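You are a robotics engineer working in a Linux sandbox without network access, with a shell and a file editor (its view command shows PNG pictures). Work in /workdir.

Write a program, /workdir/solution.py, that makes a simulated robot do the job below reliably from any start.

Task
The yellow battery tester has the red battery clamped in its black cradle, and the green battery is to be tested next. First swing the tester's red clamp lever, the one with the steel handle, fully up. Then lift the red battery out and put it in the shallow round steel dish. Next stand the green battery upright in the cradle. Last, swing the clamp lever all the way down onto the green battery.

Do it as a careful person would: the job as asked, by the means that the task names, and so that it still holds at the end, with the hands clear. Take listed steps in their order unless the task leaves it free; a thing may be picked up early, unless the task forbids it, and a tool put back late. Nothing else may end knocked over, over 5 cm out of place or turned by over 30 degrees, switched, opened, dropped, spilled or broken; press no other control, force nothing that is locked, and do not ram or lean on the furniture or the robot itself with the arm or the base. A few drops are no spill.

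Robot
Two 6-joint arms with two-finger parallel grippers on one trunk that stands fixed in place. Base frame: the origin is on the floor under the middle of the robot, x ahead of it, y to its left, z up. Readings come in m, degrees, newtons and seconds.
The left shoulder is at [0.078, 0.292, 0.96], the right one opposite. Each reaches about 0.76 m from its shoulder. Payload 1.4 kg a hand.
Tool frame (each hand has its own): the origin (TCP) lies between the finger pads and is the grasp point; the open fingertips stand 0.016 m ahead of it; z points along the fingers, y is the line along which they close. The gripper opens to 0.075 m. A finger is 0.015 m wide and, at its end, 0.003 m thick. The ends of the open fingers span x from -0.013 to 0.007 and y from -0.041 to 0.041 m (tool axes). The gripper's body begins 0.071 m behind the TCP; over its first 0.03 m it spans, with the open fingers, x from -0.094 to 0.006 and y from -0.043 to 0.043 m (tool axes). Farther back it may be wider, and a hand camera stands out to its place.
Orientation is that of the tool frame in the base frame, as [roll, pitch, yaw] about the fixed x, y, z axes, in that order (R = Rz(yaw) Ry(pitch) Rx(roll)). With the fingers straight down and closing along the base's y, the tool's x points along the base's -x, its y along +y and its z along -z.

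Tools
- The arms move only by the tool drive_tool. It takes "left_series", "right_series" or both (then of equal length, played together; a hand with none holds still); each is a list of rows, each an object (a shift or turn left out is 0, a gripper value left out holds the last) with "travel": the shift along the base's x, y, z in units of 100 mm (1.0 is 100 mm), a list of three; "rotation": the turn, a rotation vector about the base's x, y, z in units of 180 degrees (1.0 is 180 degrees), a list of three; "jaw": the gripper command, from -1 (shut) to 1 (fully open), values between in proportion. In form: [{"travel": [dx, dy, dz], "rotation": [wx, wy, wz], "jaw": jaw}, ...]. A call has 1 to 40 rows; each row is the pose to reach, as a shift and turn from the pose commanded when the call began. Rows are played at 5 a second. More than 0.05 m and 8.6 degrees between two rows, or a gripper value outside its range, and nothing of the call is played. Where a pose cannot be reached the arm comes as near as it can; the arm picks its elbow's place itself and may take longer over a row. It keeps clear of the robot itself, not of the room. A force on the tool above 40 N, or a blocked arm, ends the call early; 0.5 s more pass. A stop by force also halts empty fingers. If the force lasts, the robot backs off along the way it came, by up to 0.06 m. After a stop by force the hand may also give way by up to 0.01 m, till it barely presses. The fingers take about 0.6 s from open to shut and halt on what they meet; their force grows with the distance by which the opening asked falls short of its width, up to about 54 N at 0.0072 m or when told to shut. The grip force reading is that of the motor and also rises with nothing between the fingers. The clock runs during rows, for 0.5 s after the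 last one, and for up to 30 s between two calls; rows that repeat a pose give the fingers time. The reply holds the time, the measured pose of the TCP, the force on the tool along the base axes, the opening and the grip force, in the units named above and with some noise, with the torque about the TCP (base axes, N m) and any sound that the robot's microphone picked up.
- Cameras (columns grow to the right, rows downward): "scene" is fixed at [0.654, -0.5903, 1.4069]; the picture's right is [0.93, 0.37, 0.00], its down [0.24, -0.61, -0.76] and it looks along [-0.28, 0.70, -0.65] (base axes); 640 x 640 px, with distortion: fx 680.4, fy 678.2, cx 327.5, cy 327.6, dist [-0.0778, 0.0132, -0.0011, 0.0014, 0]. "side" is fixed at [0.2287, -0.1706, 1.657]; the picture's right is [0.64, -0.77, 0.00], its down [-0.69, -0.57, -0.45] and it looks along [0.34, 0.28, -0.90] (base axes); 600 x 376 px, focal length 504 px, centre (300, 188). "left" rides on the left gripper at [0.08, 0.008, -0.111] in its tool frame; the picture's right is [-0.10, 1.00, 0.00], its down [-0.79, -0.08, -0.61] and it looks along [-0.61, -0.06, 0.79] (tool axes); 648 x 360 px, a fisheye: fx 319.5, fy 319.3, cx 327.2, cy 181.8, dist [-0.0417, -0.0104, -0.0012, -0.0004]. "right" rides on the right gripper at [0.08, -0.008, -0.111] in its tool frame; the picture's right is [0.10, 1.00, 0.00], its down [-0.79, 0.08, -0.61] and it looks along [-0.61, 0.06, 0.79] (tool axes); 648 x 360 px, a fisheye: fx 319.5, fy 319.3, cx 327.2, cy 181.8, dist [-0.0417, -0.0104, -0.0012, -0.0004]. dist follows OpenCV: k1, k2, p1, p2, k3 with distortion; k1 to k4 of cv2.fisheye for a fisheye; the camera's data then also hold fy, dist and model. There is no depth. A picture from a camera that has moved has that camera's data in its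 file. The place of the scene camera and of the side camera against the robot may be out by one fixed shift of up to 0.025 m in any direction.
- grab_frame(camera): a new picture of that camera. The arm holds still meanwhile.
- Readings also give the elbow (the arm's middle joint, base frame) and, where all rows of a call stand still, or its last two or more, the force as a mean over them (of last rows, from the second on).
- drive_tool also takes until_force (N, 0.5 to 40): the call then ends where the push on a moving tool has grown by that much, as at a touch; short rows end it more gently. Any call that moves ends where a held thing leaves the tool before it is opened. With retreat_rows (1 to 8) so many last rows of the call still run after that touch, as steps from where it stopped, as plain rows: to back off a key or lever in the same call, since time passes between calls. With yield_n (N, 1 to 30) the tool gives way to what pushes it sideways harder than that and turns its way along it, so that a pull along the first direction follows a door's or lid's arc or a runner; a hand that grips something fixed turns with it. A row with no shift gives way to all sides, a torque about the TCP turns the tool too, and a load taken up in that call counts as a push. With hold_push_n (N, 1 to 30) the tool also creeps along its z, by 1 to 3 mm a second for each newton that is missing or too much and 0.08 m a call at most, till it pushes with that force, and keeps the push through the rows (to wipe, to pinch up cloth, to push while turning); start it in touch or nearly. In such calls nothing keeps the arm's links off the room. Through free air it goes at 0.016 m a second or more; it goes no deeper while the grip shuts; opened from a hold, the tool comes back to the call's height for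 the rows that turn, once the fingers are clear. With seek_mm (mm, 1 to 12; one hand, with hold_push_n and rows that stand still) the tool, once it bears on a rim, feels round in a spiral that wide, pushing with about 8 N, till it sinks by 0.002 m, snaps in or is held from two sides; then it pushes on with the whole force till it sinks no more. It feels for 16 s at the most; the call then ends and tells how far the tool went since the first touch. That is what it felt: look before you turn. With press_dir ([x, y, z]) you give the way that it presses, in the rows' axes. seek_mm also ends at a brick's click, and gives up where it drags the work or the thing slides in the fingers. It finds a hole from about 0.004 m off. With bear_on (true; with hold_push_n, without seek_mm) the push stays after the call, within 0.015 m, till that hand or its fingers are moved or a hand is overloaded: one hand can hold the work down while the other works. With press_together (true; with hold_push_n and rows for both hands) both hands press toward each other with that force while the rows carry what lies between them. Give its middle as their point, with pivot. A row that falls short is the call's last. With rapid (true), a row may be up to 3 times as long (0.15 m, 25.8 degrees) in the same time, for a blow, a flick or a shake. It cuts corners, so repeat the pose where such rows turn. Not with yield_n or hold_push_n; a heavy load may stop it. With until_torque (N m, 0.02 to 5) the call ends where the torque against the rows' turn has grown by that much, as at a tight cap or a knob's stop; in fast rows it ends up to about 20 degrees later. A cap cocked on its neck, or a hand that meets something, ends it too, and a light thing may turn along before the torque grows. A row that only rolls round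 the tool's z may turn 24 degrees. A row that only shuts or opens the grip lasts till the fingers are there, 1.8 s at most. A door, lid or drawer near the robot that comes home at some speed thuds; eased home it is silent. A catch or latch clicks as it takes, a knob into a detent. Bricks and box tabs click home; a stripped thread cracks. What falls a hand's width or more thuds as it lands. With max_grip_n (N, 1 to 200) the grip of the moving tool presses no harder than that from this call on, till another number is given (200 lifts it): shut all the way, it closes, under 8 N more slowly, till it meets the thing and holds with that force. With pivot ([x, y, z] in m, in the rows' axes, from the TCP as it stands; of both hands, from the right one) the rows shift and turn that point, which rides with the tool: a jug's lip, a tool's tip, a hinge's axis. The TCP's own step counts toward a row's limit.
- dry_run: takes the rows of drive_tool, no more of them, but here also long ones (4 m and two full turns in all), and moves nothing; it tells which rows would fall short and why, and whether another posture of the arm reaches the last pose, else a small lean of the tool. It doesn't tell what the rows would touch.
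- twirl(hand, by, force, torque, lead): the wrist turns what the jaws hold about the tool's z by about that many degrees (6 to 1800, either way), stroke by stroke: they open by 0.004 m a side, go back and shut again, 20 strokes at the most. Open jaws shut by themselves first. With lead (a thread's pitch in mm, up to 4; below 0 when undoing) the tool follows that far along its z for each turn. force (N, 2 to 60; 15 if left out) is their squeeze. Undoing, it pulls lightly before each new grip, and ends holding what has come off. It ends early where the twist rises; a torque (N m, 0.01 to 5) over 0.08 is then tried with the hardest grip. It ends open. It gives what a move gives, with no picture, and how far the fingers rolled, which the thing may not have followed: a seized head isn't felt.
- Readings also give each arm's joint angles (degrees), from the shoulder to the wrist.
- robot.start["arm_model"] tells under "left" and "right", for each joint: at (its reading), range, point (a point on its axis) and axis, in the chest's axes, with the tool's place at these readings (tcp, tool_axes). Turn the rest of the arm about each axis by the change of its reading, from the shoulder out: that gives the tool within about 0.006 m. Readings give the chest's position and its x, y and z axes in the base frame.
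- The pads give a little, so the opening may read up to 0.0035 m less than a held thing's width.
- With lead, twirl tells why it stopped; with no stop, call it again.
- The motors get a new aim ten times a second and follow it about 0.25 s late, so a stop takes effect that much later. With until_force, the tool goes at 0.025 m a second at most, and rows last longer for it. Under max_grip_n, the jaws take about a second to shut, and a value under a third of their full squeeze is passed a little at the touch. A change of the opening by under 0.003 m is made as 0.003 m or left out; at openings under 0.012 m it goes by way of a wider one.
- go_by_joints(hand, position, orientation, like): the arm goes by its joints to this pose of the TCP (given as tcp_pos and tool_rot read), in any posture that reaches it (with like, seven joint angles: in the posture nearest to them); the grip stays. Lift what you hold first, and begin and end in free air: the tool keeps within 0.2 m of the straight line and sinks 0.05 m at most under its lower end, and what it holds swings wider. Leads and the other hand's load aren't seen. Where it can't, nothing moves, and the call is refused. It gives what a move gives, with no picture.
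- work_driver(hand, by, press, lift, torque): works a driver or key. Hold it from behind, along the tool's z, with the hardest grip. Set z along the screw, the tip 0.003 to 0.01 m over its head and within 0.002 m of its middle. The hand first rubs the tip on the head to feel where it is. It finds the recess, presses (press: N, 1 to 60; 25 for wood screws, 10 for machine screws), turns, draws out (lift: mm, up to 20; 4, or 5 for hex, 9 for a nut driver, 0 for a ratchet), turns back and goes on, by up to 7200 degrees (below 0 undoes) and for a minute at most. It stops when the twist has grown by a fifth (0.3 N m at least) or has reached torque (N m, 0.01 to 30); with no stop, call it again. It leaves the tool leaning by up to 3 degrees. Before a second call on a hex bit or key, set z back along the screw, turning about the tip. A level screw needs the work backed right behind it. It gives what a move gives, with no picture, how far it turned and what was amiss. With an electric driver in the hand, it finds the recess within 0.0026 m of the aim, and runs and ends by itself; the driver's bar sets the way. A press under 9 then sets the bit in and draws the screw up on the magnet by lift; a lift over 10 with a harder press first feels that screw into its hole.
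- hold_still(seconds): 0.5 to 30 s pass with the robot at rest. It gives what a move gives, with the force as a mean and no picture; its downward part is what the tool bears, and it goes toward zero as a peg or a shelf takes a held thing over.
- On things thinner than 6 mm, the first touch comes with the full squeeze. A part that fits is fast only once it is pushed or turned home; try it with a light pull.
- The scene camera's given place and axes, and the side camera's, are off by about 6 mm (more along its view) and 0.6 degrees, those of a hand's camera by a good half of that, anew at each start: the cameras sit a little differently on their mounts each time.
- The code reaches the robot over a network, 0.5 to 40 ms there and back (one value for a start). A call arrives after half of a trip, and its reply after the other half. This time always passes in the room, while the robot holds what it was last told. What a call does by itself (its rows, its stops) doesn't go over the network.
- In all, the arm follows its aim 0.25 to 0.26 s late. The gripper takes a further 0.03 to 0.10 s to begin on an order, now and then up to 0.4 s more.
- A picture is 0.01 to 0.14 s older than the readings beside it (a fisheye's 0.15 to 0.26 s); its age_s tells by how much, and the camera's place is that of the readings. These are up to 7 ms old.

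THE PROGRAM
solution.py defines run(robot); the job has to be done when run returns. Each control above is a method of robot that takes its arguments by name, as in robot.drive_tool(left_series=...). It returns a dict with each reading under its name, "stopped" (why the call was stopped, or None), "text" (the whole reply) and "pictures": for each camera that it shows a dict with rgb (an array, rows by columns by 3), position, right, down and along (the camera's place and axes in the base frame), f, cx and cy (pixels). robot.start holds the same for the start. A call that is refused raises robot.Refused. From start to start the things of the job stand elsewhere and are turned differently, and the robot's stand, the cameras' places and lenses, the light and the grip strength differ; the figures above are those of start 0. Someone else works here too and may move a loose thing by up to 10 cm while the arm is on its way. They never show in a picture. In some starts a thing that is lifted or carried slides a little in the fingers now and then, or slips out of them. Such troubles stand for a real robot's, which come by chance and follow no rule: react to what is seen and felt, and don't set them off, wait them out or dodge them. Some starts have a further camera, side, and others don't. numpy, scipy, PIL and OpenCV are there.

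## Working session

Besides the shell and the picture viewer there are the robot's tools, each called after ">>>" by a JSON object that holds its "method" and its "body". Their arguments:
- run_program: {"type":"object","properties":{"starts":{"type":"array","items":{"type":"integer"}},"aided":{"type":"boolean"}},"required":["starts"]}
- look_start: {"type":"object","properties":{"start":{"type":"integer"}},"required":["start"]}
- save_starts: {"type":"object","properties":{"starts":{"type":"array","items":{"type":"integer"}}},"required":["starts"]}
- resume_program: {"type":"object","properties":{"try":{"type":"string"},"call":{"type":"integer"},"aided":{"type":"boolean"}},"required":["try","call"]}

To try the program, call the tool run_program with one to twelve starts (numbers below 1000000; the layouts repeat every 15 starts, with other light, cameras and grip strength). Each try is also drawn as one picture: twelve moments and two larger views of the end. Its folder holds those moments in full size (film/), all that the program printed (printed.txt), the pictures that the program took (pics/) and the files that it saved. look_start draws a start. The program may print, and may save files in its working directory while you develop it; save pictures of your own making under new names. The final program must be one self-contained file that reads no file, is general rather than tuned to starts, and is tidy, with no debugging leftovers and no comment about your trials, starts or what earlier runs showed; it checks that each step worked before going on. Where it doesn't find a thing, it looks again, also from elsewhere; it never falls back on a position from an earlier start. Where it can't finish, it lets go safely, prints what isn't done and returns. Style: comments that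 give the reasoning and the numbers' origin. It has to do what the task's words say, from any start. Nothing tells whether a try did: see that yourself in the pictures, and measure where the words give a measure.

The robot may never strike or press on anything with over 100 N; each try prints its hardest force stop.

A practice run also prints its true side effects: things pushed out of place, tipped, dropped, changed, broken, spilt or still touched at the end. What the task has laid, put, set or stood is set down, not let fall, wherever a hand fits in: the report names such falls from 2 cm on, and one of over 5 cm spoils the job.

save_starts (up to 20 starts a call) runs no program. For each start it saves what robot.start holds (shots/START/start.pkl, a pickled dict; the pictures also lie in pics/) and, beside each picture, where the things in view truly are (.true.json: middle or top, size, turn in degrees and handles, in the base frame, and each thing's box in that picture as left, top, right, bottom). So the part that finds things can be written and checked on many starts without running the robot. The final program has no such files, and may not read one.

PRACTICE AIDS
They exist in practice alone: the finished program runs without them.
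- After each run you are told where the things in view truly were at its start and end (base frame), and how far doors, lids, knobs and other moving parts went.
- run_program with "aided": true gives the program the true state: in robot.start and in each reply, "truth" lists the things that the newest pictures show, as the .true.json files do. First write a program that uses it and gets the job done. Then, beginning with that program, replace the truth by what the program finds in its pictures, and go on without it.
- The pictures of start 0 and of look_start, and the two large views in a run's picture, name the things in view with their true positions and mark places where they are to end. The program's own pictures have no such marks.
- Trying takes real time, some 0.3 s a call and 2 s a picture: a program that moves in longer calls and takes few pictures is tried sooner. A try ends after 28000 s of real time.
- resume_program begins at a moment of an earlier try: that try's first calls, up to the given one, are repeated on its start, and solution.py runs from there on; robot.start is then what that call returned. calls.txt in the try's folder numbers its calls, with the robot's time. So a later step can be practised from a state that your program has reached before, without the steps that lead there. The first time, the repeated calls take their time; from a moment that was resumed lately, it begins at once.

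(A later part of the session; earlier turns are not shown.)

```bash
cd /workdir; cat parts/30_view.py parts/40_find.py
```

```text
# ---------------------------------------------------------------- pictures


class View:
    """One picture with its lens, its place and a map of each paint's strength."""

    def __init__(self, picture, camera):
        self.camera, self.rgb = camera, np.asarray(picture["rgb"], np.float32)
        axes = np.array([picture["right"], picture["down"], picture["along"]], float).T
        self.T = pose(picture["position"], Rotation.from_matrix(axes).as_matrix())
        self.f = np.array([picture["f"], picture.get("fy", picture["f"])], float)
        self.centre = np.array([picture["cx"], picture["cy"]], float)
        self.fisheye = picture.get("model") == "fisheye"
        self.dist = np.array(picture.get("dist", np.zeros(5)), float)
        self.size = np.array(self.rgb.shape[1::-1])
        self.blockers = []  # (solids, pose) of what is known to stand in the way

        # Most of the room is grey, so the middling colour of the paler pixels is the cast.
        flat = self.rgb[::4, ::4].reshape(-1, 3)
        top = flat.max(1)
        pale = flat[(top > 50) & (top < 245) & (flat.min(1) > 0.6 * top)]
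        if len(pale) > 100:
            self.rgb = self.rgb / np.median(pale / pale.mean(1, keepdims=True), axis=0).astype(np.float32)
        r, g, b = np.moveaxis(cv2.GaussianBlur(self.rgb, (0, 0), 0.6), 2, 0)
        top = np.maximum(np.maximum(r, g), b)
        self.grey = (r + g + b) / 3
        # Differences of channels are linear in a blurred edge's mix, which keeps the edge in place.
        self.paint = {"yellow": np.minimum(r, g) - b, "red": r - np.maximum(g, b),
                      "green": g - np.maximum(r, b), "dark": -self.grey}
        # 1 is the least that counts as paint; glancing light pales it to half that along an edge.
        self.strength = {"yellow": self.paint["yellow"] / (0.33 * top + 5) * (g > 0.68 * r) * (g < 1.1 * r),
                         "red": self.paint["red"] / (0.36 * top + 5),
                         "green": self.paint["green"] / (0.15 * top + 4)}
        self.mask = {paint: strength > 1 for paint, strength in self.strength.items()}

    def pixels(self, points):
        """Pixels of points given in the camera's axes."""
        x, y, z = np.moveaxis(points, -1, 0)
        k = self.dist
        if self.fisheye:
            r = np.hypot(x, y) + 1e-12
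            t = np.minimum(np.arctan2(r, z), 1.5)
            s = t * (1 + t**2 * (k[0] + t**2 * (k[1] + t**2 * (k[2] + t**2 * k[3])))) / r
            u, v = s * x, s * y
        else:
            z = np.maximum(z, 0.5 * np.hypot(x, y) + 1e-9)  # the lens formula folds back far outside
            x, y = x / z, y / z
            r2 = x * x + y * y
            s = 1 + r2 * (k[0] + r2 * (k[1] + r2 * k[4]))
            u = s * x + 2 * k[2] * x * y + k[3] * (r2 + 2 * x * x)
            v = s * y + k[2] * (r2 + 2 * y * y) + 2 * k[3] * x * y
        return np.stack([u, v], -1) * self.f + self.centre

    def rays(self, pixels):
        """Directions of pixels in the camera's axes."""
        K = np.array([[self.f[0], 0, self.centre[0]], [0, self.f[1], self.centre[1]], [0, 0, 1]])
        undistort = cv2.fisheye.undistortPoints if self.fisheye else cv2.undistortPoints
        flat = undistort(np.asarray(pixels, float).reshape(-1, 1, 2), K, self.dist).reshape(-1, 2)
        return unit(np.c_[flat, np.ones(len(flat))])

    def project(self, points):
        return self.pixels(apply(inv(self.T), points))

    def on_level(self, pixel, height):
        """Where a pixel's ray comes down to that height, or None if it doesn't."""
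        ray = self.T[:3, :3] @ self.rays(pixel)[0]
        reach = (height - self.T[2, 3]) / min(ray[2], -1e-9)
        return self.T[:3, 3] + reach * ray if 0.03 < reach < 2.5 else None

    def inside(self, pixels, margin=2):
        ok = ((pixels >= margin) & (pixels <= self.size - 1 - margin)).all(-1)
        if self.fisheye:  # the lens's circle ends at about one focal length from the centre
            ok &= np.linalg.norm((pixels - self.centre) / self.f, axis=-1) < 0.98
        return ok

    def first_hit(self, pieces, pixels):
        """For each pixel the index of the nearest of these (solid, pose) pairs, -1 for none, and its distance."""
        rays = self.rays(pixels) @ self.T[:3, :3].T
        nearest, index = np.full(len(rays), np.inf), np.full(len(rays), -1)
        for i, (solid, T) in enumerate(pieces):
            depth = solid.depth(apply(inv(T), self.T[:3, 3]), rays @ T[:3, :3])
            index[depth < nearest] = i
            nearest = np.minimum(nearest, depth)
        return index, nearest

    def scene(self, solids, T, others=()):
        return [(s, P) for group, P in [(solids, T), *others, *self.blockers] for s in group]

    def outline(self, solid, T, spacing):
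        """Points on a solid's outline: ends of their edge, share along it, pixels, outward normals."""
        corners = apply(inv(self.T) @ T, solid.corners)
        if corners[:, 2].min() < 0.004:
            return None
        a = cv2.convexHull((1000 * corners[:, :2] / corners[:, 2:]).astype(np.float32), returnPoints=False)[:, 0]
        b = np.roll(a, -1)
        ends = np.r_[0, np.cumsum(np.linalg.norm(self.pixels(corners[b]) - self.pixels(corners[a]), axis=1))]
        along = np.arange(spacing / 2, min(ends[-1], 3000), spacing)
        if len(along) < 3:
            return None
        k = np.searchsorted(ends, along) - 1
        share = ((along - ends[k]) / (ends[k + 1] - ends[k]))[:, None]
        a, b = a[k], b[k]
        points = corners[a] + share * (corners[b] - corners[a])
        pixels = self.pixels(points)
        tangent = unit(self.pixels(points + 1e-4 * unit(corners[b] - corners[a])) - pixels)
        return a, b, share, pixels, np.c_[tangent[:, 1], -tangent[:, 0]]

    def edges(self, solids, T, others=(), spacing=3.0):
        """The paint edges that a thing at T would show: points on it, normals, and the paint inside."""
        pieces = self.scene(solids, T, others)
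        paints = np.array([s.paint for s, _ in pieces] + ["room"])
        rows = []
        for i, solid in enumerate(solids):
            line = self.outline(solid, T, spacing) if solid.paint != "unknown" else None
            if line is not None:
                a, b, share, pixels, normals = line
                points = solid.corners[a] + share * (solid.corners[b] - solid.corners[a])
                rows.append(np.c_[np.full(len(a), i), points, pixels, normals][self.inside(pixels, 4)])
        rows = np.vstack(rows) if rows else np.zeros((0, 8))
        if len(rows) == 0:
            return np.zeros((0, 3)), np.zeros((0, 2)), np.array([], str)
        own, points, pixels, normals = rows[:, 0].astype(int), rows[:, 1:4], rows[:, 4:6], rows[:, 6:8]
        probes = np.vstack([pixels + d * normals for d in (-2.5, -0.7, 0.7, 2.5)])
        hits, depths = (values.reshape(4, -1) for values in self.first_hit(pieces, probes))
        behind = depths > np.linalg.norm(apply(T, points) - self.T[:3, 3], axis=1) + 0.015
        deep, inner, outer, far = np.where((paints[hits] == "unknown") & behind, "room", paints[hits])
        inner_shows, outer_shows = np.isin(inner, PAINTS), np.isin(outer, PAINTS)
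        keep = (hits[1] == own) & (inner != outer) & (deep == inner) & (far == outer) & (outer != "unknown")
        keep &= inner_shows | outer_shows
        normals = np.where(inner_shows[:, None], normals, -normals)
        return points[keep], normals[keep], np.where(inner_shows, inner, outer)[keep]

    def find_edges(self, pixels, normals, paints, reach):
        """Offsets along the normals at which each paint ends, and which of them were found."""
        steps = np.arange(-reach - 3, reach + 3.01, 0.5)
        where = pixels[:, None] + steps[None, :, None] * normals[:, None]
        offsets, found = np.zeros(len(pixels)), np.zeros(len(pixels), bool)
        for paint in set(paints):
            k = np.flatnonzero(paints == paint)
            at = [where[k, :, 1], where[k, :, 0]]
            fall = -gaussian_filter1d(map_coordinates(self.paint[paint], at, order=1, mode="nearest"),
                                      1.4, axis=1, order=1)
            peaks = (fall[:, 6:-6] >= np.maximum(fall[:, 5:-7], fall[:, 7:-5])) & (fall[:, 6:-6] > 1.2)
            worth = peaks * fall[:, 6:-6] * np.exp(-0.5 * (steps[6:-6] / reach) ** 2)
            if paint in self.mask:  # the paint must show just inside, and should be gone just outside
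                shown = np.clip(2 * map_coordinates(self.strength[paint], at, order=1, mode="nearest") - 0.9, 0, 1)
                worth *= np.maximum(shown[:, 3:-9], shown[:, 1:-11]) * (1.25 - shown[:, 11:-1])
            j, n = worth.argmax(1) + 6, np.arange(len(k))
            before, peak, after = fall[n, j - 1], fall[n, j], fall[n, j + 1]
            bend = np.minimum(before - 2 * peak + after, -1e-6)
            offsets[k] = steps[j] + 0.5 * np.clip(0.5 * (before - after) / bend, -1, 1)
            found[k] = worth.max(1) > 0
        return offsets, found

    def fit(self, solids, guess, slack, others=(), reaches=(14, 10, 7, 5, 3, 3, 2, 2), start=None, spacing=3.0):
        """Pose near `guess` at which a thing's paint edges lie on those of the picture.

        slack: how far the guess may be out, along (m) and about (degrees) the thing's own axes.
        Returns the pose, the share of its edges that are matched, and their number.
        """
        slack = np.r_[slack[:3], np.radians(slack[3:])]
        T = guess if start is None else start
        share = count = 0
        for reach in reaches:
            points, normals, paints = self.edges(solids, T, others, spacing)
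            if len(points) < 8:
                return T, 0.0, 0
            pixels = self.project(apply(T, points))
            offsets, found = self.find_edges(pixels, normals, paints, reach)
            nudges = [pose(d[:3], spin(d[3:])) for d in 1e-5 * np.eye(6)]
            J = np.stack([((self.project(apply(T @ N, points)) - pixels) * normals).sum(1) / 1e-5
                          for N in nudges], 1)
            astray = inv(guess) @ T
            astray = np.r_[astray[:3, 3], spin_of(astray[:3, :3])]
            step, scale = np.zeros(6), max(0.7, reach / 4)
            for _ in range(6):
                # Neighbouring points err together, so each counts as if it were 2 px uncertain.
                weight = found / (1 + ((offsets - J @ step) / scale) ** 2) / max(2.0, scale) ** 2
                step = np.linalg.solve(J.T @ (J * weight[:, None]) + np.diag(slack ** -2),
                                       J.T @ (weight * offsets) - astray / slack ** 2)
            T = T @ pose(step[:3], spin(step[3:]))
            count = int((found & (np.abs(offsets - J @ step) < 1.3)).sum())
            share = count / len(points)
        return T, share, count

    def draw(self, solids, T, others):
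        """The paint that the camera would see about a thing: its box in the picture, paints, and which are its own."""
        lines = [line[3] for line in (self.outline(s, T, 4.0) for s in solids) if line is not None]
        if not lines:
            return None
        low = np.clip(np.vstack(lines).min(0) - 6, 0, self.size).astype(int)
        high = np.clip(np.vstack(lines).max(0) + 7, 0, self.size).astype(int)
        if (high - low).min() < 8:
            return None
        stride = max(1, int(np.sqrt(np.prod(high - low) / 1500)))
        u, v = np.meshgrid(np.arange(low[0], high[0], stride), np.arange(low[1], high[1], stride))
        pieces = self.scene(solids, T, others)
        hits = self.first_hit(pieces, np.c_[u.ravel(), v.ravel()] + (stride - 1) / 2)[0].reshape(u.shape)
        hits = hits.repeat(stride, 0).repeat(stride, 1)[:high[1] - low[1], :high[0] - low[0]]
        paints = np.array([s.paint for s, _ in pieces] + ["room"])[hits]
        return np.s_[low[1]:high[1], low[0]:high[0]], paints, (hits >= 0) & (hits < len(solids))

    def agreement(self, solids, T, others=()):
        """From 0 to 1: how well the patches of paint of a thing at T cover those in the picture."""
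        drawing = self.draw(solids, T, others)
        if drawing is None:
            return 0.0
        box, paints, own = drawing
        both = either = 0
        for paint in {s.paint for s in solids} & set(self.mask):
            mine, seen = own & (paints == paint), self.mask[paint][box]
            both += (mine & seen).sum()
            either += (mine | (seen & (paints != paint) & (paints != "unknown"))).sum()
        return both / (either + 10)

    def slide(self, solids, T, reach, others=()):
        """Moves a thing across the picture, by up to `reach` pixels, to where its paint is seen."""
        drawing = self.draw(solids, T, others)
        if drawing is None or drawing[2].sum() < 20:
            return T
        (rows, columns), paints, own = drawing
        score = np.zeros((2 * reach + 1,) * 2, np.float32)
        for paint in {s.paint for s in solids} & set(self.mask):
            stencil = np.select([own & (paints == paint), (paints == paint) | (paints == "unknown")], [1, 0], -0.7)
            seen = np.pad(self.mask[paint], reach)[rows.start:rows.stop + 2 * reach,
                                                   columns.start:columns.stop + 2 * reach]
            score += cv2.matchTemplate(seen.astype(np.float32), stencil.astype(np.float32), cv2.TM_CCORR)
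        away = np.hypot(*np.mgrid[-reach:reach + 1, -reach:reach + 1]) / reach
        dv, du = np.unravel_index((score * (1 - 0.15 * away) - away).argmax(), score.shape)
        middle = np.argwhere(own).mean(0)[::-1] + (columns.start, rows.start)
        before, after = self.rays([middle, middle + (du - reach, dv - reach)]) @ self.T[:3, :3].T
        return shifted(T, (after - before) * np.linalg.norm(T[:3, 3] - self.T[:3, 3]))

    def locate(self, solids, guess, slack, others=(), reach=40, spacing=3.0):
        """Like fit, for a guess that may be `reach` pixels out; the best of several beginnings."""
        tries = [self.fit(solids, guess, slack, others, (6, 4, 3, 2, 2), spacing=spacing)]
        if tries[0][1] < 0.9:
            near = self.slide(solids, guess, reach, others)
            sight = near[:3, 3] - self.T[:3, 3]
            for farther in (0, 0.08, -0.08):
                tries.append(self.fit(solids, guess, slack, others, start=shifted(near, farther * sight),
                                      spacing=spacing))
                if tries[-1][1] > 0.85:
                    break
        return max(tries, key=lambda t: t[1] * t[2])

    def cover(self, others):
        """A mask of the pixels that these things and the blockers take up."""
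        mask = np.zeros(self.grey.shape, np.uint8)
        for solid, T in self.scene([], None, others):
            line = self.outline(solid, T, 3.0)
            if line is not None:
                cv2.fillPoly(mask, [line[3].round().astype(np.int32)], 1)
        return cv2.dilate(mask, np.ones((5, 5), np.uint8))


# ---------------------------------------------------------------- finding things

WORK_AREA = np.array([[0.18, -0.6], [0.86, 0.6]])  # the part of the bench that the arms reach


def in_work_area(point):
    return point is not None and (WORK_AREA[0] < point[:2]).all() and (point[:2] < WORK_AREA[1]).all()


def blobs(view, paint, height, smallest, largest):
    """Patches of a paint with about the right area (m^2), as points at that height over the bench."""
    mask = cv2.morphologyEx(view.mask[paint].astype(np.uint8), cv2.MORPH_CLOSE, np.ones((3, 3), np.uint8))
    _, _, stats, centres = cv2.connectedComponentsWithStats(mask)
    for pixels, centre in zip(stats[1:, cv2.CC_STAT_AREA], centres[1:]):
        point = view.on_level(centre, BENCH + height) if pixels > 40 and view.inside(centre) else None
        if in_work_area(point):
            if smallest < pixels * (np.linalg.norm(point - view.T[:3, 3]) / view.f[0]) ** 2 < largest:
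                yield centre, point


def upright(T):
    """The same place and heading, standing on the bench."""
    return pose((T[0, 3], T[1, 3], BENCH), turn("z", bearing(T[:3, 0])))


def tester_parts(tester, angle, cell=None):
    """What stands on the tester, as (solids, pose) pairs."""
    parts = [(LEVER, lever_pose(tester, angle))]
    if cell:
        parts.append((CELL[cell], seat(tester)))
    return parts


def seat(tester):
    """The pose of a battery that stands in the cradle."""
    return tester @ pose((0, 0, CRADLE_FLOOR + CELL_LENGTH / 2))


def find_tester(view, angle, cell, slack):
    """The tester at any place and heading in one view: (pose, matched edge points), or None."""
    best = None
    for _, point in blobs(view, "yellow", 0.02, 0.002, 0.03):
        guesses = []
        for yaw in range(-180, 180, 15):
            T = pose(rotation=turn("z", yaw))
            T = upright(shifted(T, point - apply(T, TESTER_MIDDLE)))
            T = view.slide(TESTER, T, 30, tester_parts(T, angle, cell))
            guesses.append((view.agreement(TESTER, T, tester_parts(T, angle, cell)), T))
        for _, T in sorted(guesses, key=lambda guess: -guess[0])[:3]:
            for reaches in ((12, 9, 7, 5), (5, 3, 2, 2)):  # what stands on it moves along between rounds
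                T, share, count = view.fit(TESTER, upright(T), slack, tester_parts(T, angle, cell), reaches, T)
            if share > 0.7 and count > 50 and (best is None or count * share > best[0]):
                best = (count * share, T, count)
    return best and best[1:]


def find_lever(view, tester, others):
    """The lever's angle and its merit, or None: its red plate is fitted with only the hinge free."""
    slack = [0.0006] * 3 + [0.3, 30, 0.3]
    likely = sorted(range(0, 110, 6), key=lambda a: -view.agreement(LEVER, lever_pose(tester, a), others))[:3]
    fits = [view.fit(LEVER, lever_pose(tester, a), slack, others, (6, 4, 3, 2, 2), spacing=1.5) for a in likely]
    T, share, count = max(fits, key=lambda fit: fit[1] * fit[2])
    along = tester[:3, :3].T @ T[:3, 0]
    return (np.degrees(np.arctan2(-along[2], along[0])), share) if share > 0.6 and count > 12 else None


def cell_pose(middle, axis):
    side = unit(np.cross(axis, (1, 0, 0) if abs(axis[2]) > 0.7 else UP))
    return pose(middle, np.c_[np.cross(side, axis), side, axis])


def fit_cell(view, paint, guess, others, shift=0.012, lean=3.0, reach=40):
    """A battery near a guess: (pose, merit from 0 to 1), or None."""
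    T, share, count = view.locate(CELL[paint], guess, [shift] * 3 + [lean, lean, 1], others, reach, spacing=2.0)
    merit = share * view.agreement(CELL[paint], T, others)
    return (T, merit) if share > 0.65 and count > 18 and merit > 0.5 else None


def find_cells(view, paint, others):
    """Every battery of that paint in one view, standing or lying: a list of (pose, merit)."""
    found = []
    for pixel, _ in blobs(view, paint, 0.025, 0.0002, 0.005):
        guesses = []
        for height, axis in [(CELL_LENGTH / 2, UP)] + [(CELL_RADIUS, turn("z", a)[:, 0]) for a in range(0, 180, 20)]:
            middle = view.on_level(pixel, BENCH + height)
            if middle is not None:
                T = view.slide(CELL[paint], cell_pose(middle, axis), 25, others)
                guesses.append((view.agreement(CELL[paint], T, others), T))
        best = sorted(guesses[1:], key=lambda guess: -guess[0])[:2]
        fits = [fit_cell(view, paint, T, others, lean=3.0 if T[2, 2] > 0.7 else 8.0, reach=15)
                for agreement, T in guesses[:1] + best if agreement > 0.4]
        if any(fits):
            found.append(max(filter(None, fits), key=lambda fit: fit[1]))
    return found


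def ring_scores(view, xs, ys, radius, height, hidden):
    """For each place on a level grid, how much of a circle about it lies on edges that run its way."""
    grid = np.stack([*np.meshgrid(xs, ys), np.full((len(ys), len(xs)), height)], -1)
    pixels = view.project(grid).astype(np.float32)
    grey = np.log(cv2.GaussianBlur(view.grey, (0, 0), 0.7) + 25)
    du, dv = (cv2.remap(cv2.Sobel(grey, cv2.CV_32F, *d) / 8, pixels, None, cv2.INTER_LINEAR) for d in ((1, 0), (0, 1)))
    by_y, by_x = np.gradient(pixels, axis=(0, 1))
    slope = (du * by_x[..., 0] + dv * by_x[..., 1]) + 1j * (du * by_y[..., 0] + dv * by_y[..., 1])
    shown = view.inside(pixels) & (cv2.remap(hidden, pixels, None, cv2.INTER_NEAREST) == 0)
    # With doubled angles, bright and dark edges count alike and the bench's straight slots cancel out.
    edge = shown * np.minimum(np.hypot(du, dv) / 0.025, 1) * np.exp(2j * np.angle(slope))
    cell = xs[1] - xs[0]
    n = int(radius / cell) + 4
    y, x = np.mgrid[-n:n + 1, -n:n + 1] * cell
    ring = np.exp(-0.5 * ((np.hypot(x, y) - radius) / 0.0013) ** 2)
    ring /= ring.sum()

    def around(values, kernel):
        return cv2.filter2D(values.astype(np.float32), -1, kernel.astype(np.float32), borderType=cv2.BORDER_CONSTANT)

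    twice = 2 * np.arctan2(y, x)
    total = around(edge.real, ring * np.cos(twice)) + around(edge.imag, ring * np.sin(twice))
    return total / np.maximum(around(shown, ring), 0.7)


def find_dish(view, others, area=WORK_AREA, rises=(0.0,)):
    """The middle of the dish's underside and its score: the best match of its rim and its floor's edge."""
    xs, ys = (np.arange(low - 0.065, high + 0.065, 0.0015) for low, high in area.T)
    hidden = view.cover(others)
    best = (None, 0.0)
    for rise in rises:
        score = (0.6 * ring_scores(view, xs, ys, DISH_RIM, BENCH + rise + DISH_HEIGHT, hidden)
                 + 0.4 * ring_scores(view, xs, ys, DISH_BASE, BENCH + rise + DISH_FLOOR, hidden))
        j, i = np.unravel_index(score.argmax(), score.shape)
        if score[j, i] > best[1]:
            best = (np.array([xs[i], ys[j], BENCH + rise]), float(score[j, i]))
    return best
```

```bash
cd /workdir; cat parts/50_hand.py parts/60_bench.py
```

```text
# ---------------------------------------------------------------- the arms

WIDEST = 0.075  # the jaws' full opening
JOINTS = [0, 1, 3, 4, 5, 6]  # the third of the seven readings is no joint
# From the joints' lag behind their command: N m per radian under load, and the lag that friction leaves.
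STIFFNESS = np.array([80.0, 80.0, 80.0, 10.0, 10.0, 10.0])
FRICTION_LAG = np.radians([0.22, 0.65, 0.55, 0.42, 0.4, 0.35])
MOST_LEAD = 0.075  # at 0.09 to 0.1 m behind its command a hand counts as blocked
# The robot keeps a hand's camera off its own body: x and z up to which its beam counts, and a shoulder's radius.
BEAM, SHOULDER = (0.16, 0.88), 0.08


class Trouble(Exception):
    """A step didn't work; the text says what was seen."""


class Arm:
    """The joints of one arm, from the robot's own model."""

    def __init__(self, model, chest):
        self.at = np.radians(model["at"])[JOINTS]
        self.low, self.high = np.radians(model["range"])[JOINTS].T
        self.points = apply(chest, model["point"])[JOINTS]
        self.axes = unit(np.array(model["axis"])[JOINTS] @ chest[:3, :3].T)
        self.tool = chest @ pose(model["tcp"], Rotation.from_matrix(np.transpose(model["tool_axes"])).as_matrix())

    def forward(self, angles):
        """Tool poses and Jacobians for rows of joint angles."""
        T = np.tile(np.eye(4), (len(angles), 1, 1))
        points, axes = [], []
        for k in range(6):
            points.append(T[:, :3, :3] @ self.points[k] + T[:, :3, 3])
            axes.append(T[:, :3, :3] @ self.axes[k])
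            joint = np.tile(np.eye(4), (len(angles), 1, 1))
            joint[:, :3, :3] = spin(np.outer(angles[:, k] - self.at[k], self.axes[k]))
            joint[:, :3, 3] = self.points[k] - joint[:, :3, :3] @ self.points[k]
            T = T @ joint
        T = T @ self.tool
        points, axes = np.stack(points, 2), np.stack(axes, 2)
        return T, np.concatenate([np.cross(axes, T[:, :3, 3:] - points, axis=1), axes], 1)

    def inverse(self, poses):
        """Joint angles for these poses, and the degrees that each has to spare (below 0: out of reach)."""
        poses = np.asarray(poses)
        angles = np.tile(np.radians([0.0, 45, 60, 50, 90, 0]), (len(poses), 1))  # elbow up, wrist straight
        heading = np.arctan2(*(poses[:, :2, 3] - self.points[0, :2]).T[::-1])
        angles[:, 0] = heading * self.axes[0, 2]
        weight = np.array([1, 1, 1, 0.2, 0.2, 0.2])
        for _ in range(40):
            T, J = self.forward(angles)
            error = weight * np.c_[poses[:, :3, 3] - T[:, :3, 3],
                                   spin_of(poses[:, :3, :3] @ T[:, :3, :3].transpose(0, 2, 1))]
            if np.abs(error).max() < 1e-5:
                break
            Jt = (J * weight[:, None]).transpose(0, 2, 1)
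            step = np.linalg.solve(Jt @ Jt.transpose(0, 2, 1) + 2e-5 * np.eye(6), Jt @ error[..., None])[..., 0]
            step *= np.minimum(1, 0.35 / (np.abs(step).max(1, keepdims=True) + 1e-12))
            angles = np.clip(angles + step, self.low - 0.1, self.high + 0.1)
        spare = np.degrees(np.minimum(angles - self.low, self.high - angles)).min(1)
        return angles, np.where(np.abs(error).max(1) < 5e-4, spare, -10.0)


def between(start, waypoints, step):
    """Poses on straight lines through the waypoints, at most `step` and 5 degrees apart."""
    poses = []
    for end in waypoints:
        shift, rotation = gap(start, end)
        n = int(np.ceil(max(1, np.linalg.norm(shift) / step, np.degrees(np.linalg.norm(rotation)) / 5)))
        poses += [part_way(start, end, i / n) for i in range(1, n + 1)]
        start = end
    return poses


class Hand:
    """One arm with its gripper and camera.

    The readings are some millimetres and degrees out. `offset` and `twist`, measured with the hand's
    camera, turn them into the pose that the tool really has among the things on the bench.
    """

    def __init__(self, robot, side):
        self.robot, self.side, self.reply = robot, side, robot.start
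        self.arm = Arm(robot.start["arm_model"][side],
                       pose(robot.start["chest position"], np.transpose(robot.start["chest axes"])))
        self.offset, self.twist, self.located = np.zeros(3), np.eye(3), False
        self.mount, self.mount_known = inv(self.reading) @ View(robot.start["pictures"][side], side).T, False
        self.friction = np.array([-FRICTION_LAG, FRICTION_LAG])  # each joint's lag going down and going up
        self.command = self.angles  # where the joints were last told to be
        self.strain = np.zeros(6)  # how far of that is a lead that makes the hand bear on something
        self.other = None
        self.gripping = False
        self.carrying = None  # the paint of the battery in the jaws
        self.cell = np.eye(4)  # and its pose in the tool's frame

    def value(self, name):
        return np.array(self.reply[f"{self.side}_{name}"], float)

    @property
    def reading(self):
        return pose(self.value("tcp_pos"), turn("xyz", self.value("tool_rot")))

    @property
    def pose(self):
        return shifted(self.reading @ pose(rotation=self.twist), self.offset)

    @property
    def position(self):
        return self.pose[:3, 3]

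    @property
    def angles(self):
        return self.arm.inverse([self.reading])[0][0]

    @property
    def opening(self):
        return float(self.value("opening"))

    def correct(self, true_pose):
        read = self.reading
        self.offset, self.twist = true_pose[:3, 3] - read[:3, 3], read[:3, :3].T @ true_pose[:3, :3]
        self.located = True

    def solve(self, poses):
        return self.arm.inverse([shifted(T, -self.offset) @ pose(rotation=self.twist.T) for T in poses])

    def spare(self, poses):
        """For planning: the joints' degrees to spare, or less near full stretch or near the robot's body.

        An elbow bent by 27 degrees has only 3 mm of reach left, and friction rules the arm there.
        """
        angles, spare = self.solve(poses)
        camera = np.array([apply(T, HAND_BODY[-1].corners) for T in poses]) - self.offset
        room = np.minimum((camera[..., ::2] - BEAM).max(2),
                          np.linalg.norm(camera - self.arm.points[1], axis=2) - SHOULDER).min(1)
        return np.min([spare, (np.degrees(angles[:, 2]) - 27) / 2, room / 0.002], axis=0)

    def sweep(self, start, end, lift=0.0):
        """Poses from one to the other with the joints turning evenly, which keeps them within their limits.

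        lift: degrees by which the shoulder raises the whole arm meanwhile, which costs no reach.
        """
        first, last = self.solve([start, end])[0]
        up = np.radians([0, -lift, 0, 0, 0, 0])
        legs = [np.linspace(a, b, int(np.abs(b - a).max() / np.radians(8)) + 2)[1:]
                for a, b in ((first, first + up), (first + up, last + up), (last + up, last)) if (a != b).any()]
        poses = self.arm.forward(np.vstack([first, *legs]))[0][1:-1]
        return [shifted(T @ pose(rotation=self.twist), self.offset) for T in poses] + [end]

    def calibrate(self, view):
        """Finds the camera's true place on the hand from the outline of the open fingers."""
        view.T, view.blockers = self.pose @ self.mount, []
        fingers = gripper(self.opening, "dark")
        slack = [0.004] * 3 + [0.3] * 3  # the stated error of the mount
        fits = [view.fit(fingers, self.pose, slack, reaches=(reach, 12, 8, 6, 4, 3, 2, 2)) for reach in (12, 24)]
        T, share, _ = max(fits, key=lambda fit: fit[1])
        if share > 0.75:
            self.mount, self.mount_known = inv(T) @ view.T, True

    def see(self, picture=None):
        """A view through this hand's camera; the picture lags, so the hand must have come to rest."""
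        view = View(picture or self.robot.grab_frame(camera=self.side)["pictures"][self.side], self.side)
        if not self.mount_known and self.opening > 0.06:
            self.calibrate(view)
        view.T, view.blockers = self.pose @ self.mount, [(gripper(max(self.opening, 0.001)), self.pose)]
        return view

    def send(self, steps, opening=None):
        """Plays (shift, rotation vector) rows, each counted from the present command."""
        jaw = {} if opening is None else {"jaw": float(np.clip(2 * opening / WIDEST - 1, -1, 1))}
        rows = [{"travel": (10 * d).tolist(), "rotation": (w / np.pi).tolist(), **jaw} for d, w in steps]
        self.reply = self.other.reply = self.robot.drive_tool(**{f"{self.side}_series": rows})
        short = "out of reach" in self.reply["text"]
        for hand in (self, self.other):
            if self.reply["stopped"] or short and hand is self:  # the command is then back where the arm is
                hand.command, hand.strain = hand.angles, np.zeros(6)
        if self.carrying and self.opening < 1.4 * CELL_RADIUS:
            paint, self.carrying = self.carrying, None
            raise Trouble(f"the {paint} battery left the fingers")
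        if self.reply["stopped"] or short:
            raise Trouble(f"the {self.side} arm didn't finish a move ({self.reply['stopped'] or 'out of reach'})")

    def grip(self, down_to=0.0):
        """Shuts the jaws, but no further than that opening; returns the width of what they hold."""
        self.gripping = True
        self.send([(np.zeros(3), np.zeros(3))] * 3, down_to)
        return self.opening

    def release(self):
        """Takes the strain off, and opens the jaws by 13 mm a side."""
        self.strain = self.strain + self.sag([self.angles])[0]
        self.gripping, self.carrying = False, None
        self.relax()
        self.send([(np.zeros(3), np.zeros(3))] * 3, self.opening + 0.026)

    def sag(self, angles):
        """How far the weight of what is carried pulls each joint back, for rows of joint angles."""
        return self.arm.forward(np.array(angles))[1][:, 2] * (CELL_WEIGHT if self.carrying else 0) / STIFFNESS

    def move(self, *waypoints, step=0.015, touching=False, push=None, torque=(0, 0, 0), opening=None):
        """Moves through the waypoints, each joint's command leading by its friction and its sag.

        touching: what the hand falls short is remembered as strain, to be taken back by a later push.
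        push, torque: what the tool is to exert at the end; the soft joints' commands have to lead for that.
        """
        poses = between(self.pose, waypoints, step)
        angles, spare = self.solve([self.pose] + poses)
        if spare[1:].min() < min(spare[0], 0) - 1.5:
            raise Trouble(f"the {self.side} arm can't reach there")
        strain = self.strain
        if push is not None:
            J = self.arm.forward(angles[-1:])[1][0]
            strain = J.T @ np.r_[push, torque] / STIFFNESS
            strain *= min(1, MOST_LEAD / (np.linalg.norm(J[:3] @ strain) + 1e-9))
        sag = self.sag(angles)
        commands, lag = [self.command], self.command - self.strain - sag[0] - angles[0]
        for i in range(1, len(angles)):
            # A joint that hardly has to move isn't pushed through its friction, or it would hunt.
            heed = np.clip((angles[i] - angles[i - 1]) / np.radians(0.06), -1, 1)
            lag = lag + np.abs(heed) * (np.where(heed > 0, self.friction[1], self.friction[0]) - lag)
            commands.append(angles[i] + lag + sag[i] + self.strain + (strain - self.strain) * i / len(poses))
        # At 3 degrees a joint and row the arm doesn't swing, and a row stays under the limit of 0.05 m.
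        rows = [row for a, b in zip(commands, commands[1:])
                for row in np.linspace(a, b, int(np.abs(b - a).max() / np.radians(3)) + 2)[1:]]
        for i in range(0, len(rows), 38):
            base, *part = self.arm.forward(np.array([self.command] + rows[i:i + 38]))[0]
            self.command = rows[i:i + 38][-1]
            self.send([gap(base, row) for row in part + part[-1:] * 2], opening)  # two rows to come to rest
        behind = self.command - strain - sag[-1] - self.angles
        self.strain = strain + touching * (behind - np.clip(behind, *self.friction))
        if not touching and push is None:  # friction differs by start and by load, so it is learnt on the way
            limits = np.array([[-3.0, -0.1], [0.1, 3.0]])[..., None] * FRICTION_LAG
            for known, (low, high) in zip(self.friction, limits):
                known += 0.6 * (np.abs(lag - known) < 0.1 * FRICTION_LAG) * (np.clip(behind, low, high) - known)

    def go(self, *waypoints, within=0.002, **options):
        """Moves in free air, and takes out what is left of the error at the end."""
        self.move(*waypoints, **options)
        for _ in range(4):
            shift, rotation = gap(self.pose, waypoints[-1])
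            if np.linalg.norm(shift) < within and np.linalg.norm(rotation) < np.radians(2):
                break
            self.move(waypoints[-1], step=0.006)

    def relax(self):
        """Takes the command back to where the hand is, so that it doesn't jump when it lets go."""
        if self.strain.any():
            try:
                self.move(self.pose, push=np.zeros(3))
            finally:
                self.strain = np.zeros(6)


# ---------------------------------------------------------------- what is known about the bench


class Bench:
    """Where the things are, in a frame that the first sight of the tester fixes."""

    def __init__(self, hands):
        self.hands = hands
        self.tester = None
        self.home = None  # where the tester stood before the hands touched it
        self.angle = 0.0  # of the lever
        self.cells = {"red": None, "green": None}
        self.dish = None

    def cell(self, paint):
        holder = next((hand for hand in self.hands if hand.carrying == paint), None)
        return holder.pose @ holder.cell if holder else self.cells[paint]

    def loose(self, paint):
        return self.cells[paint] is not None and all(hand.carrying != paint for hand in self.hands)

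    def seated(self, paint):
        """Whether that battery stands in the cradle; on its rim it would be 12 mm higher."""
        if not self.loose(paint):
            return False
        T, home = self.cells[paint], seat(self.tester)
        return apart(T[:3, 3], home[:3, 3]) < 0.01 and abs(T[2, 3] - home[2, 3]) < 0.007 and lean(T) < 10

    def in_dish(self, paint):
        return (self.loose(paint) and self.dish is not None
                and apart(self.cells[paint][:3, 3], self.dish) < DISH_BASE - 0.005)

    def grounded(self, view, T):
        """A battery seen from afar, moved along the line of sight to the first thing that it can rest on."""
        sight = T[:3, 3] - view.T[:3, 3]
        height = BENCH + CELL_LENGTH / 2 * abs(T[2, 2]) + CELL_RADIUS * np.hypot(*T[:2, 2])
        for floor in (CRADLE_RIM, TESTER_TOP, DISH_FLOOR, 0):
            rest = shifted(T, sight * np.clip((height + floor - T[2, 3]) / min(sight[2], -1e-6), -0.07, 0.07))
            under = apply(inv(self.tester), rest[:3, 3]) * (1, 1, 0)
            if {CRADLE_RIM: np.abs(under).max() < 0.024,
                TESTER_TOP: TESTER[0].distance(np.array([under + 0.01 * UP]))[0] < 0,
                DISH_FLOOR: self.dish is not None and apart(rest[:3, 3], self.dish) < DISH_BASE}.get(floor, True):
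                return rest

    def move_tester(self, T):
        if self.tester is None:  # till it is looked for, the red battery is taken to be where the task says
            self.tester, self.cells["red"] = T, seat(T)
        for paint in self.cells:
            if self.seated(paint):
                self.cells[paint] = T @ inv(self.tester) @ self.cells[paint]
        self.tester = T

    def things(self, *but):
        """The painted things, other than those named, as (solids, pose) pairs."""
        if self.tester is None:
            return []
        things = {"tester": (TESTER, self.tester), "lever": (LEVER, lever_pose(self.tester, self.angle))}
        things.update({paint: (CELL[paint], self.cell(paint)) for paint in self.cells})
        return [thing for name, thing in things.items() if name not in but and thing[1] is not None]

    def among_tools(self, poses):
        """Whether a hand's body gets low behind the tester, where other tools stand that aren't modelled."""
        corners = np.vstack([apply(T, solid.corners) for T in poses for solid in HAND_BODY])
        limit = self.home[0, 3] + 0.06 if self.home is not None else -np.inf
        return ((corners[:, 0] > limit) & (corners[:, 2] < BENCH + 0.1)).any()

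    def obstacles(self, hand, *but):
        """Points all over the other hand and the known things that aren't in this one."""
        things = self.things(*but, hand.carrying) + [(hand_solids(hand.other.opening), hand.other.pose)]
        points = [apply(T, solid.cloud) for solids, T in things for solid in solids]
        if self.dish is not None:
            points.append(DISH_WALL + self.dish)
        return np.vstack(points)


def clearance(solids, poses, obstacles, floor=BENCH):
    """The least room between solids at these poses and the obstacles or the bench."""
    least = np.inf
    for T in poses:
        points = apply(inv(T), obstacles)
        points = points[np.linalg.norm(points, axis=1) < 0.26]
        for solid in solids:
            least = min(least, apply(T, solid.corners)[:, 2].min() - floor, solid.distance(points).min(initial=np.inf))
    return least


def hand_solids(opening):
    return gripper(opening)[1:] + HAND_BODY


def stands(cell):
    return lean(cell) < 15


def grip_pose(cell, tilt, yaw):
    """The tool's pose for taking a battery; for a fallen one, `yaw` counts from the bearing of its plus end.

    A standing one is held 13 mm above its middle: it hangs steady, and the fingertips clear the cradle.
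    A fallen one is held 4 mm above its axis, so that the fingertips clear the bench.
    """
    if stands(cell):
        return pose(cell[:3, 3] + 0.013 * UP, aim(tilt, yaw))
    toward_plus = 0.008 * cell[:3, 2] * (yaw % 180 == 0)
    return pose(cell[:3, 3] + 0.004 * UP + toward_plus, aim(tilt, bearing(cell[:3, 2]) + yaw))


def width_in(held):
    """A battery's width between the jaws, which may hold it by its sides or by its ends."""
    return CELL_LENGTH + NUB_HEIGHT if abs(held[1, 2]) > 0.7 else 2 * CELL_RADIUS


def opening_for(cell, T):
    """The jaws' opening on the way to a battery; narrower for a fallen one, which may lie close to something."""
    return min(width_in(inv(T) @ cell) + (0.032 if stands(cell) else 0.016), WIDEST)


def rest_pose(held, place, yaw, standing):
    """The tool's pose, heading `yaw`, at which a battery that it holds so stands or lies on `place`."""
    axis = held[:3, 2]
    tilt = np.degrees(np.arctan2(-axis[0], -axis[2]))
    R = aim(tilt if standing else 20 if abs(axis[1]) > 0.7 else tilt % 180 - 90, yaw)
    axis = R @ axis
    R = spin(np.cross(axis, UP if standing else unit(axis * (1, 1, 0)))) @ R
    return with_point(R, held[:3, 3], place + UP * (CELL_LENGTH / 2 if standing else CELL_RADIUS))
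```

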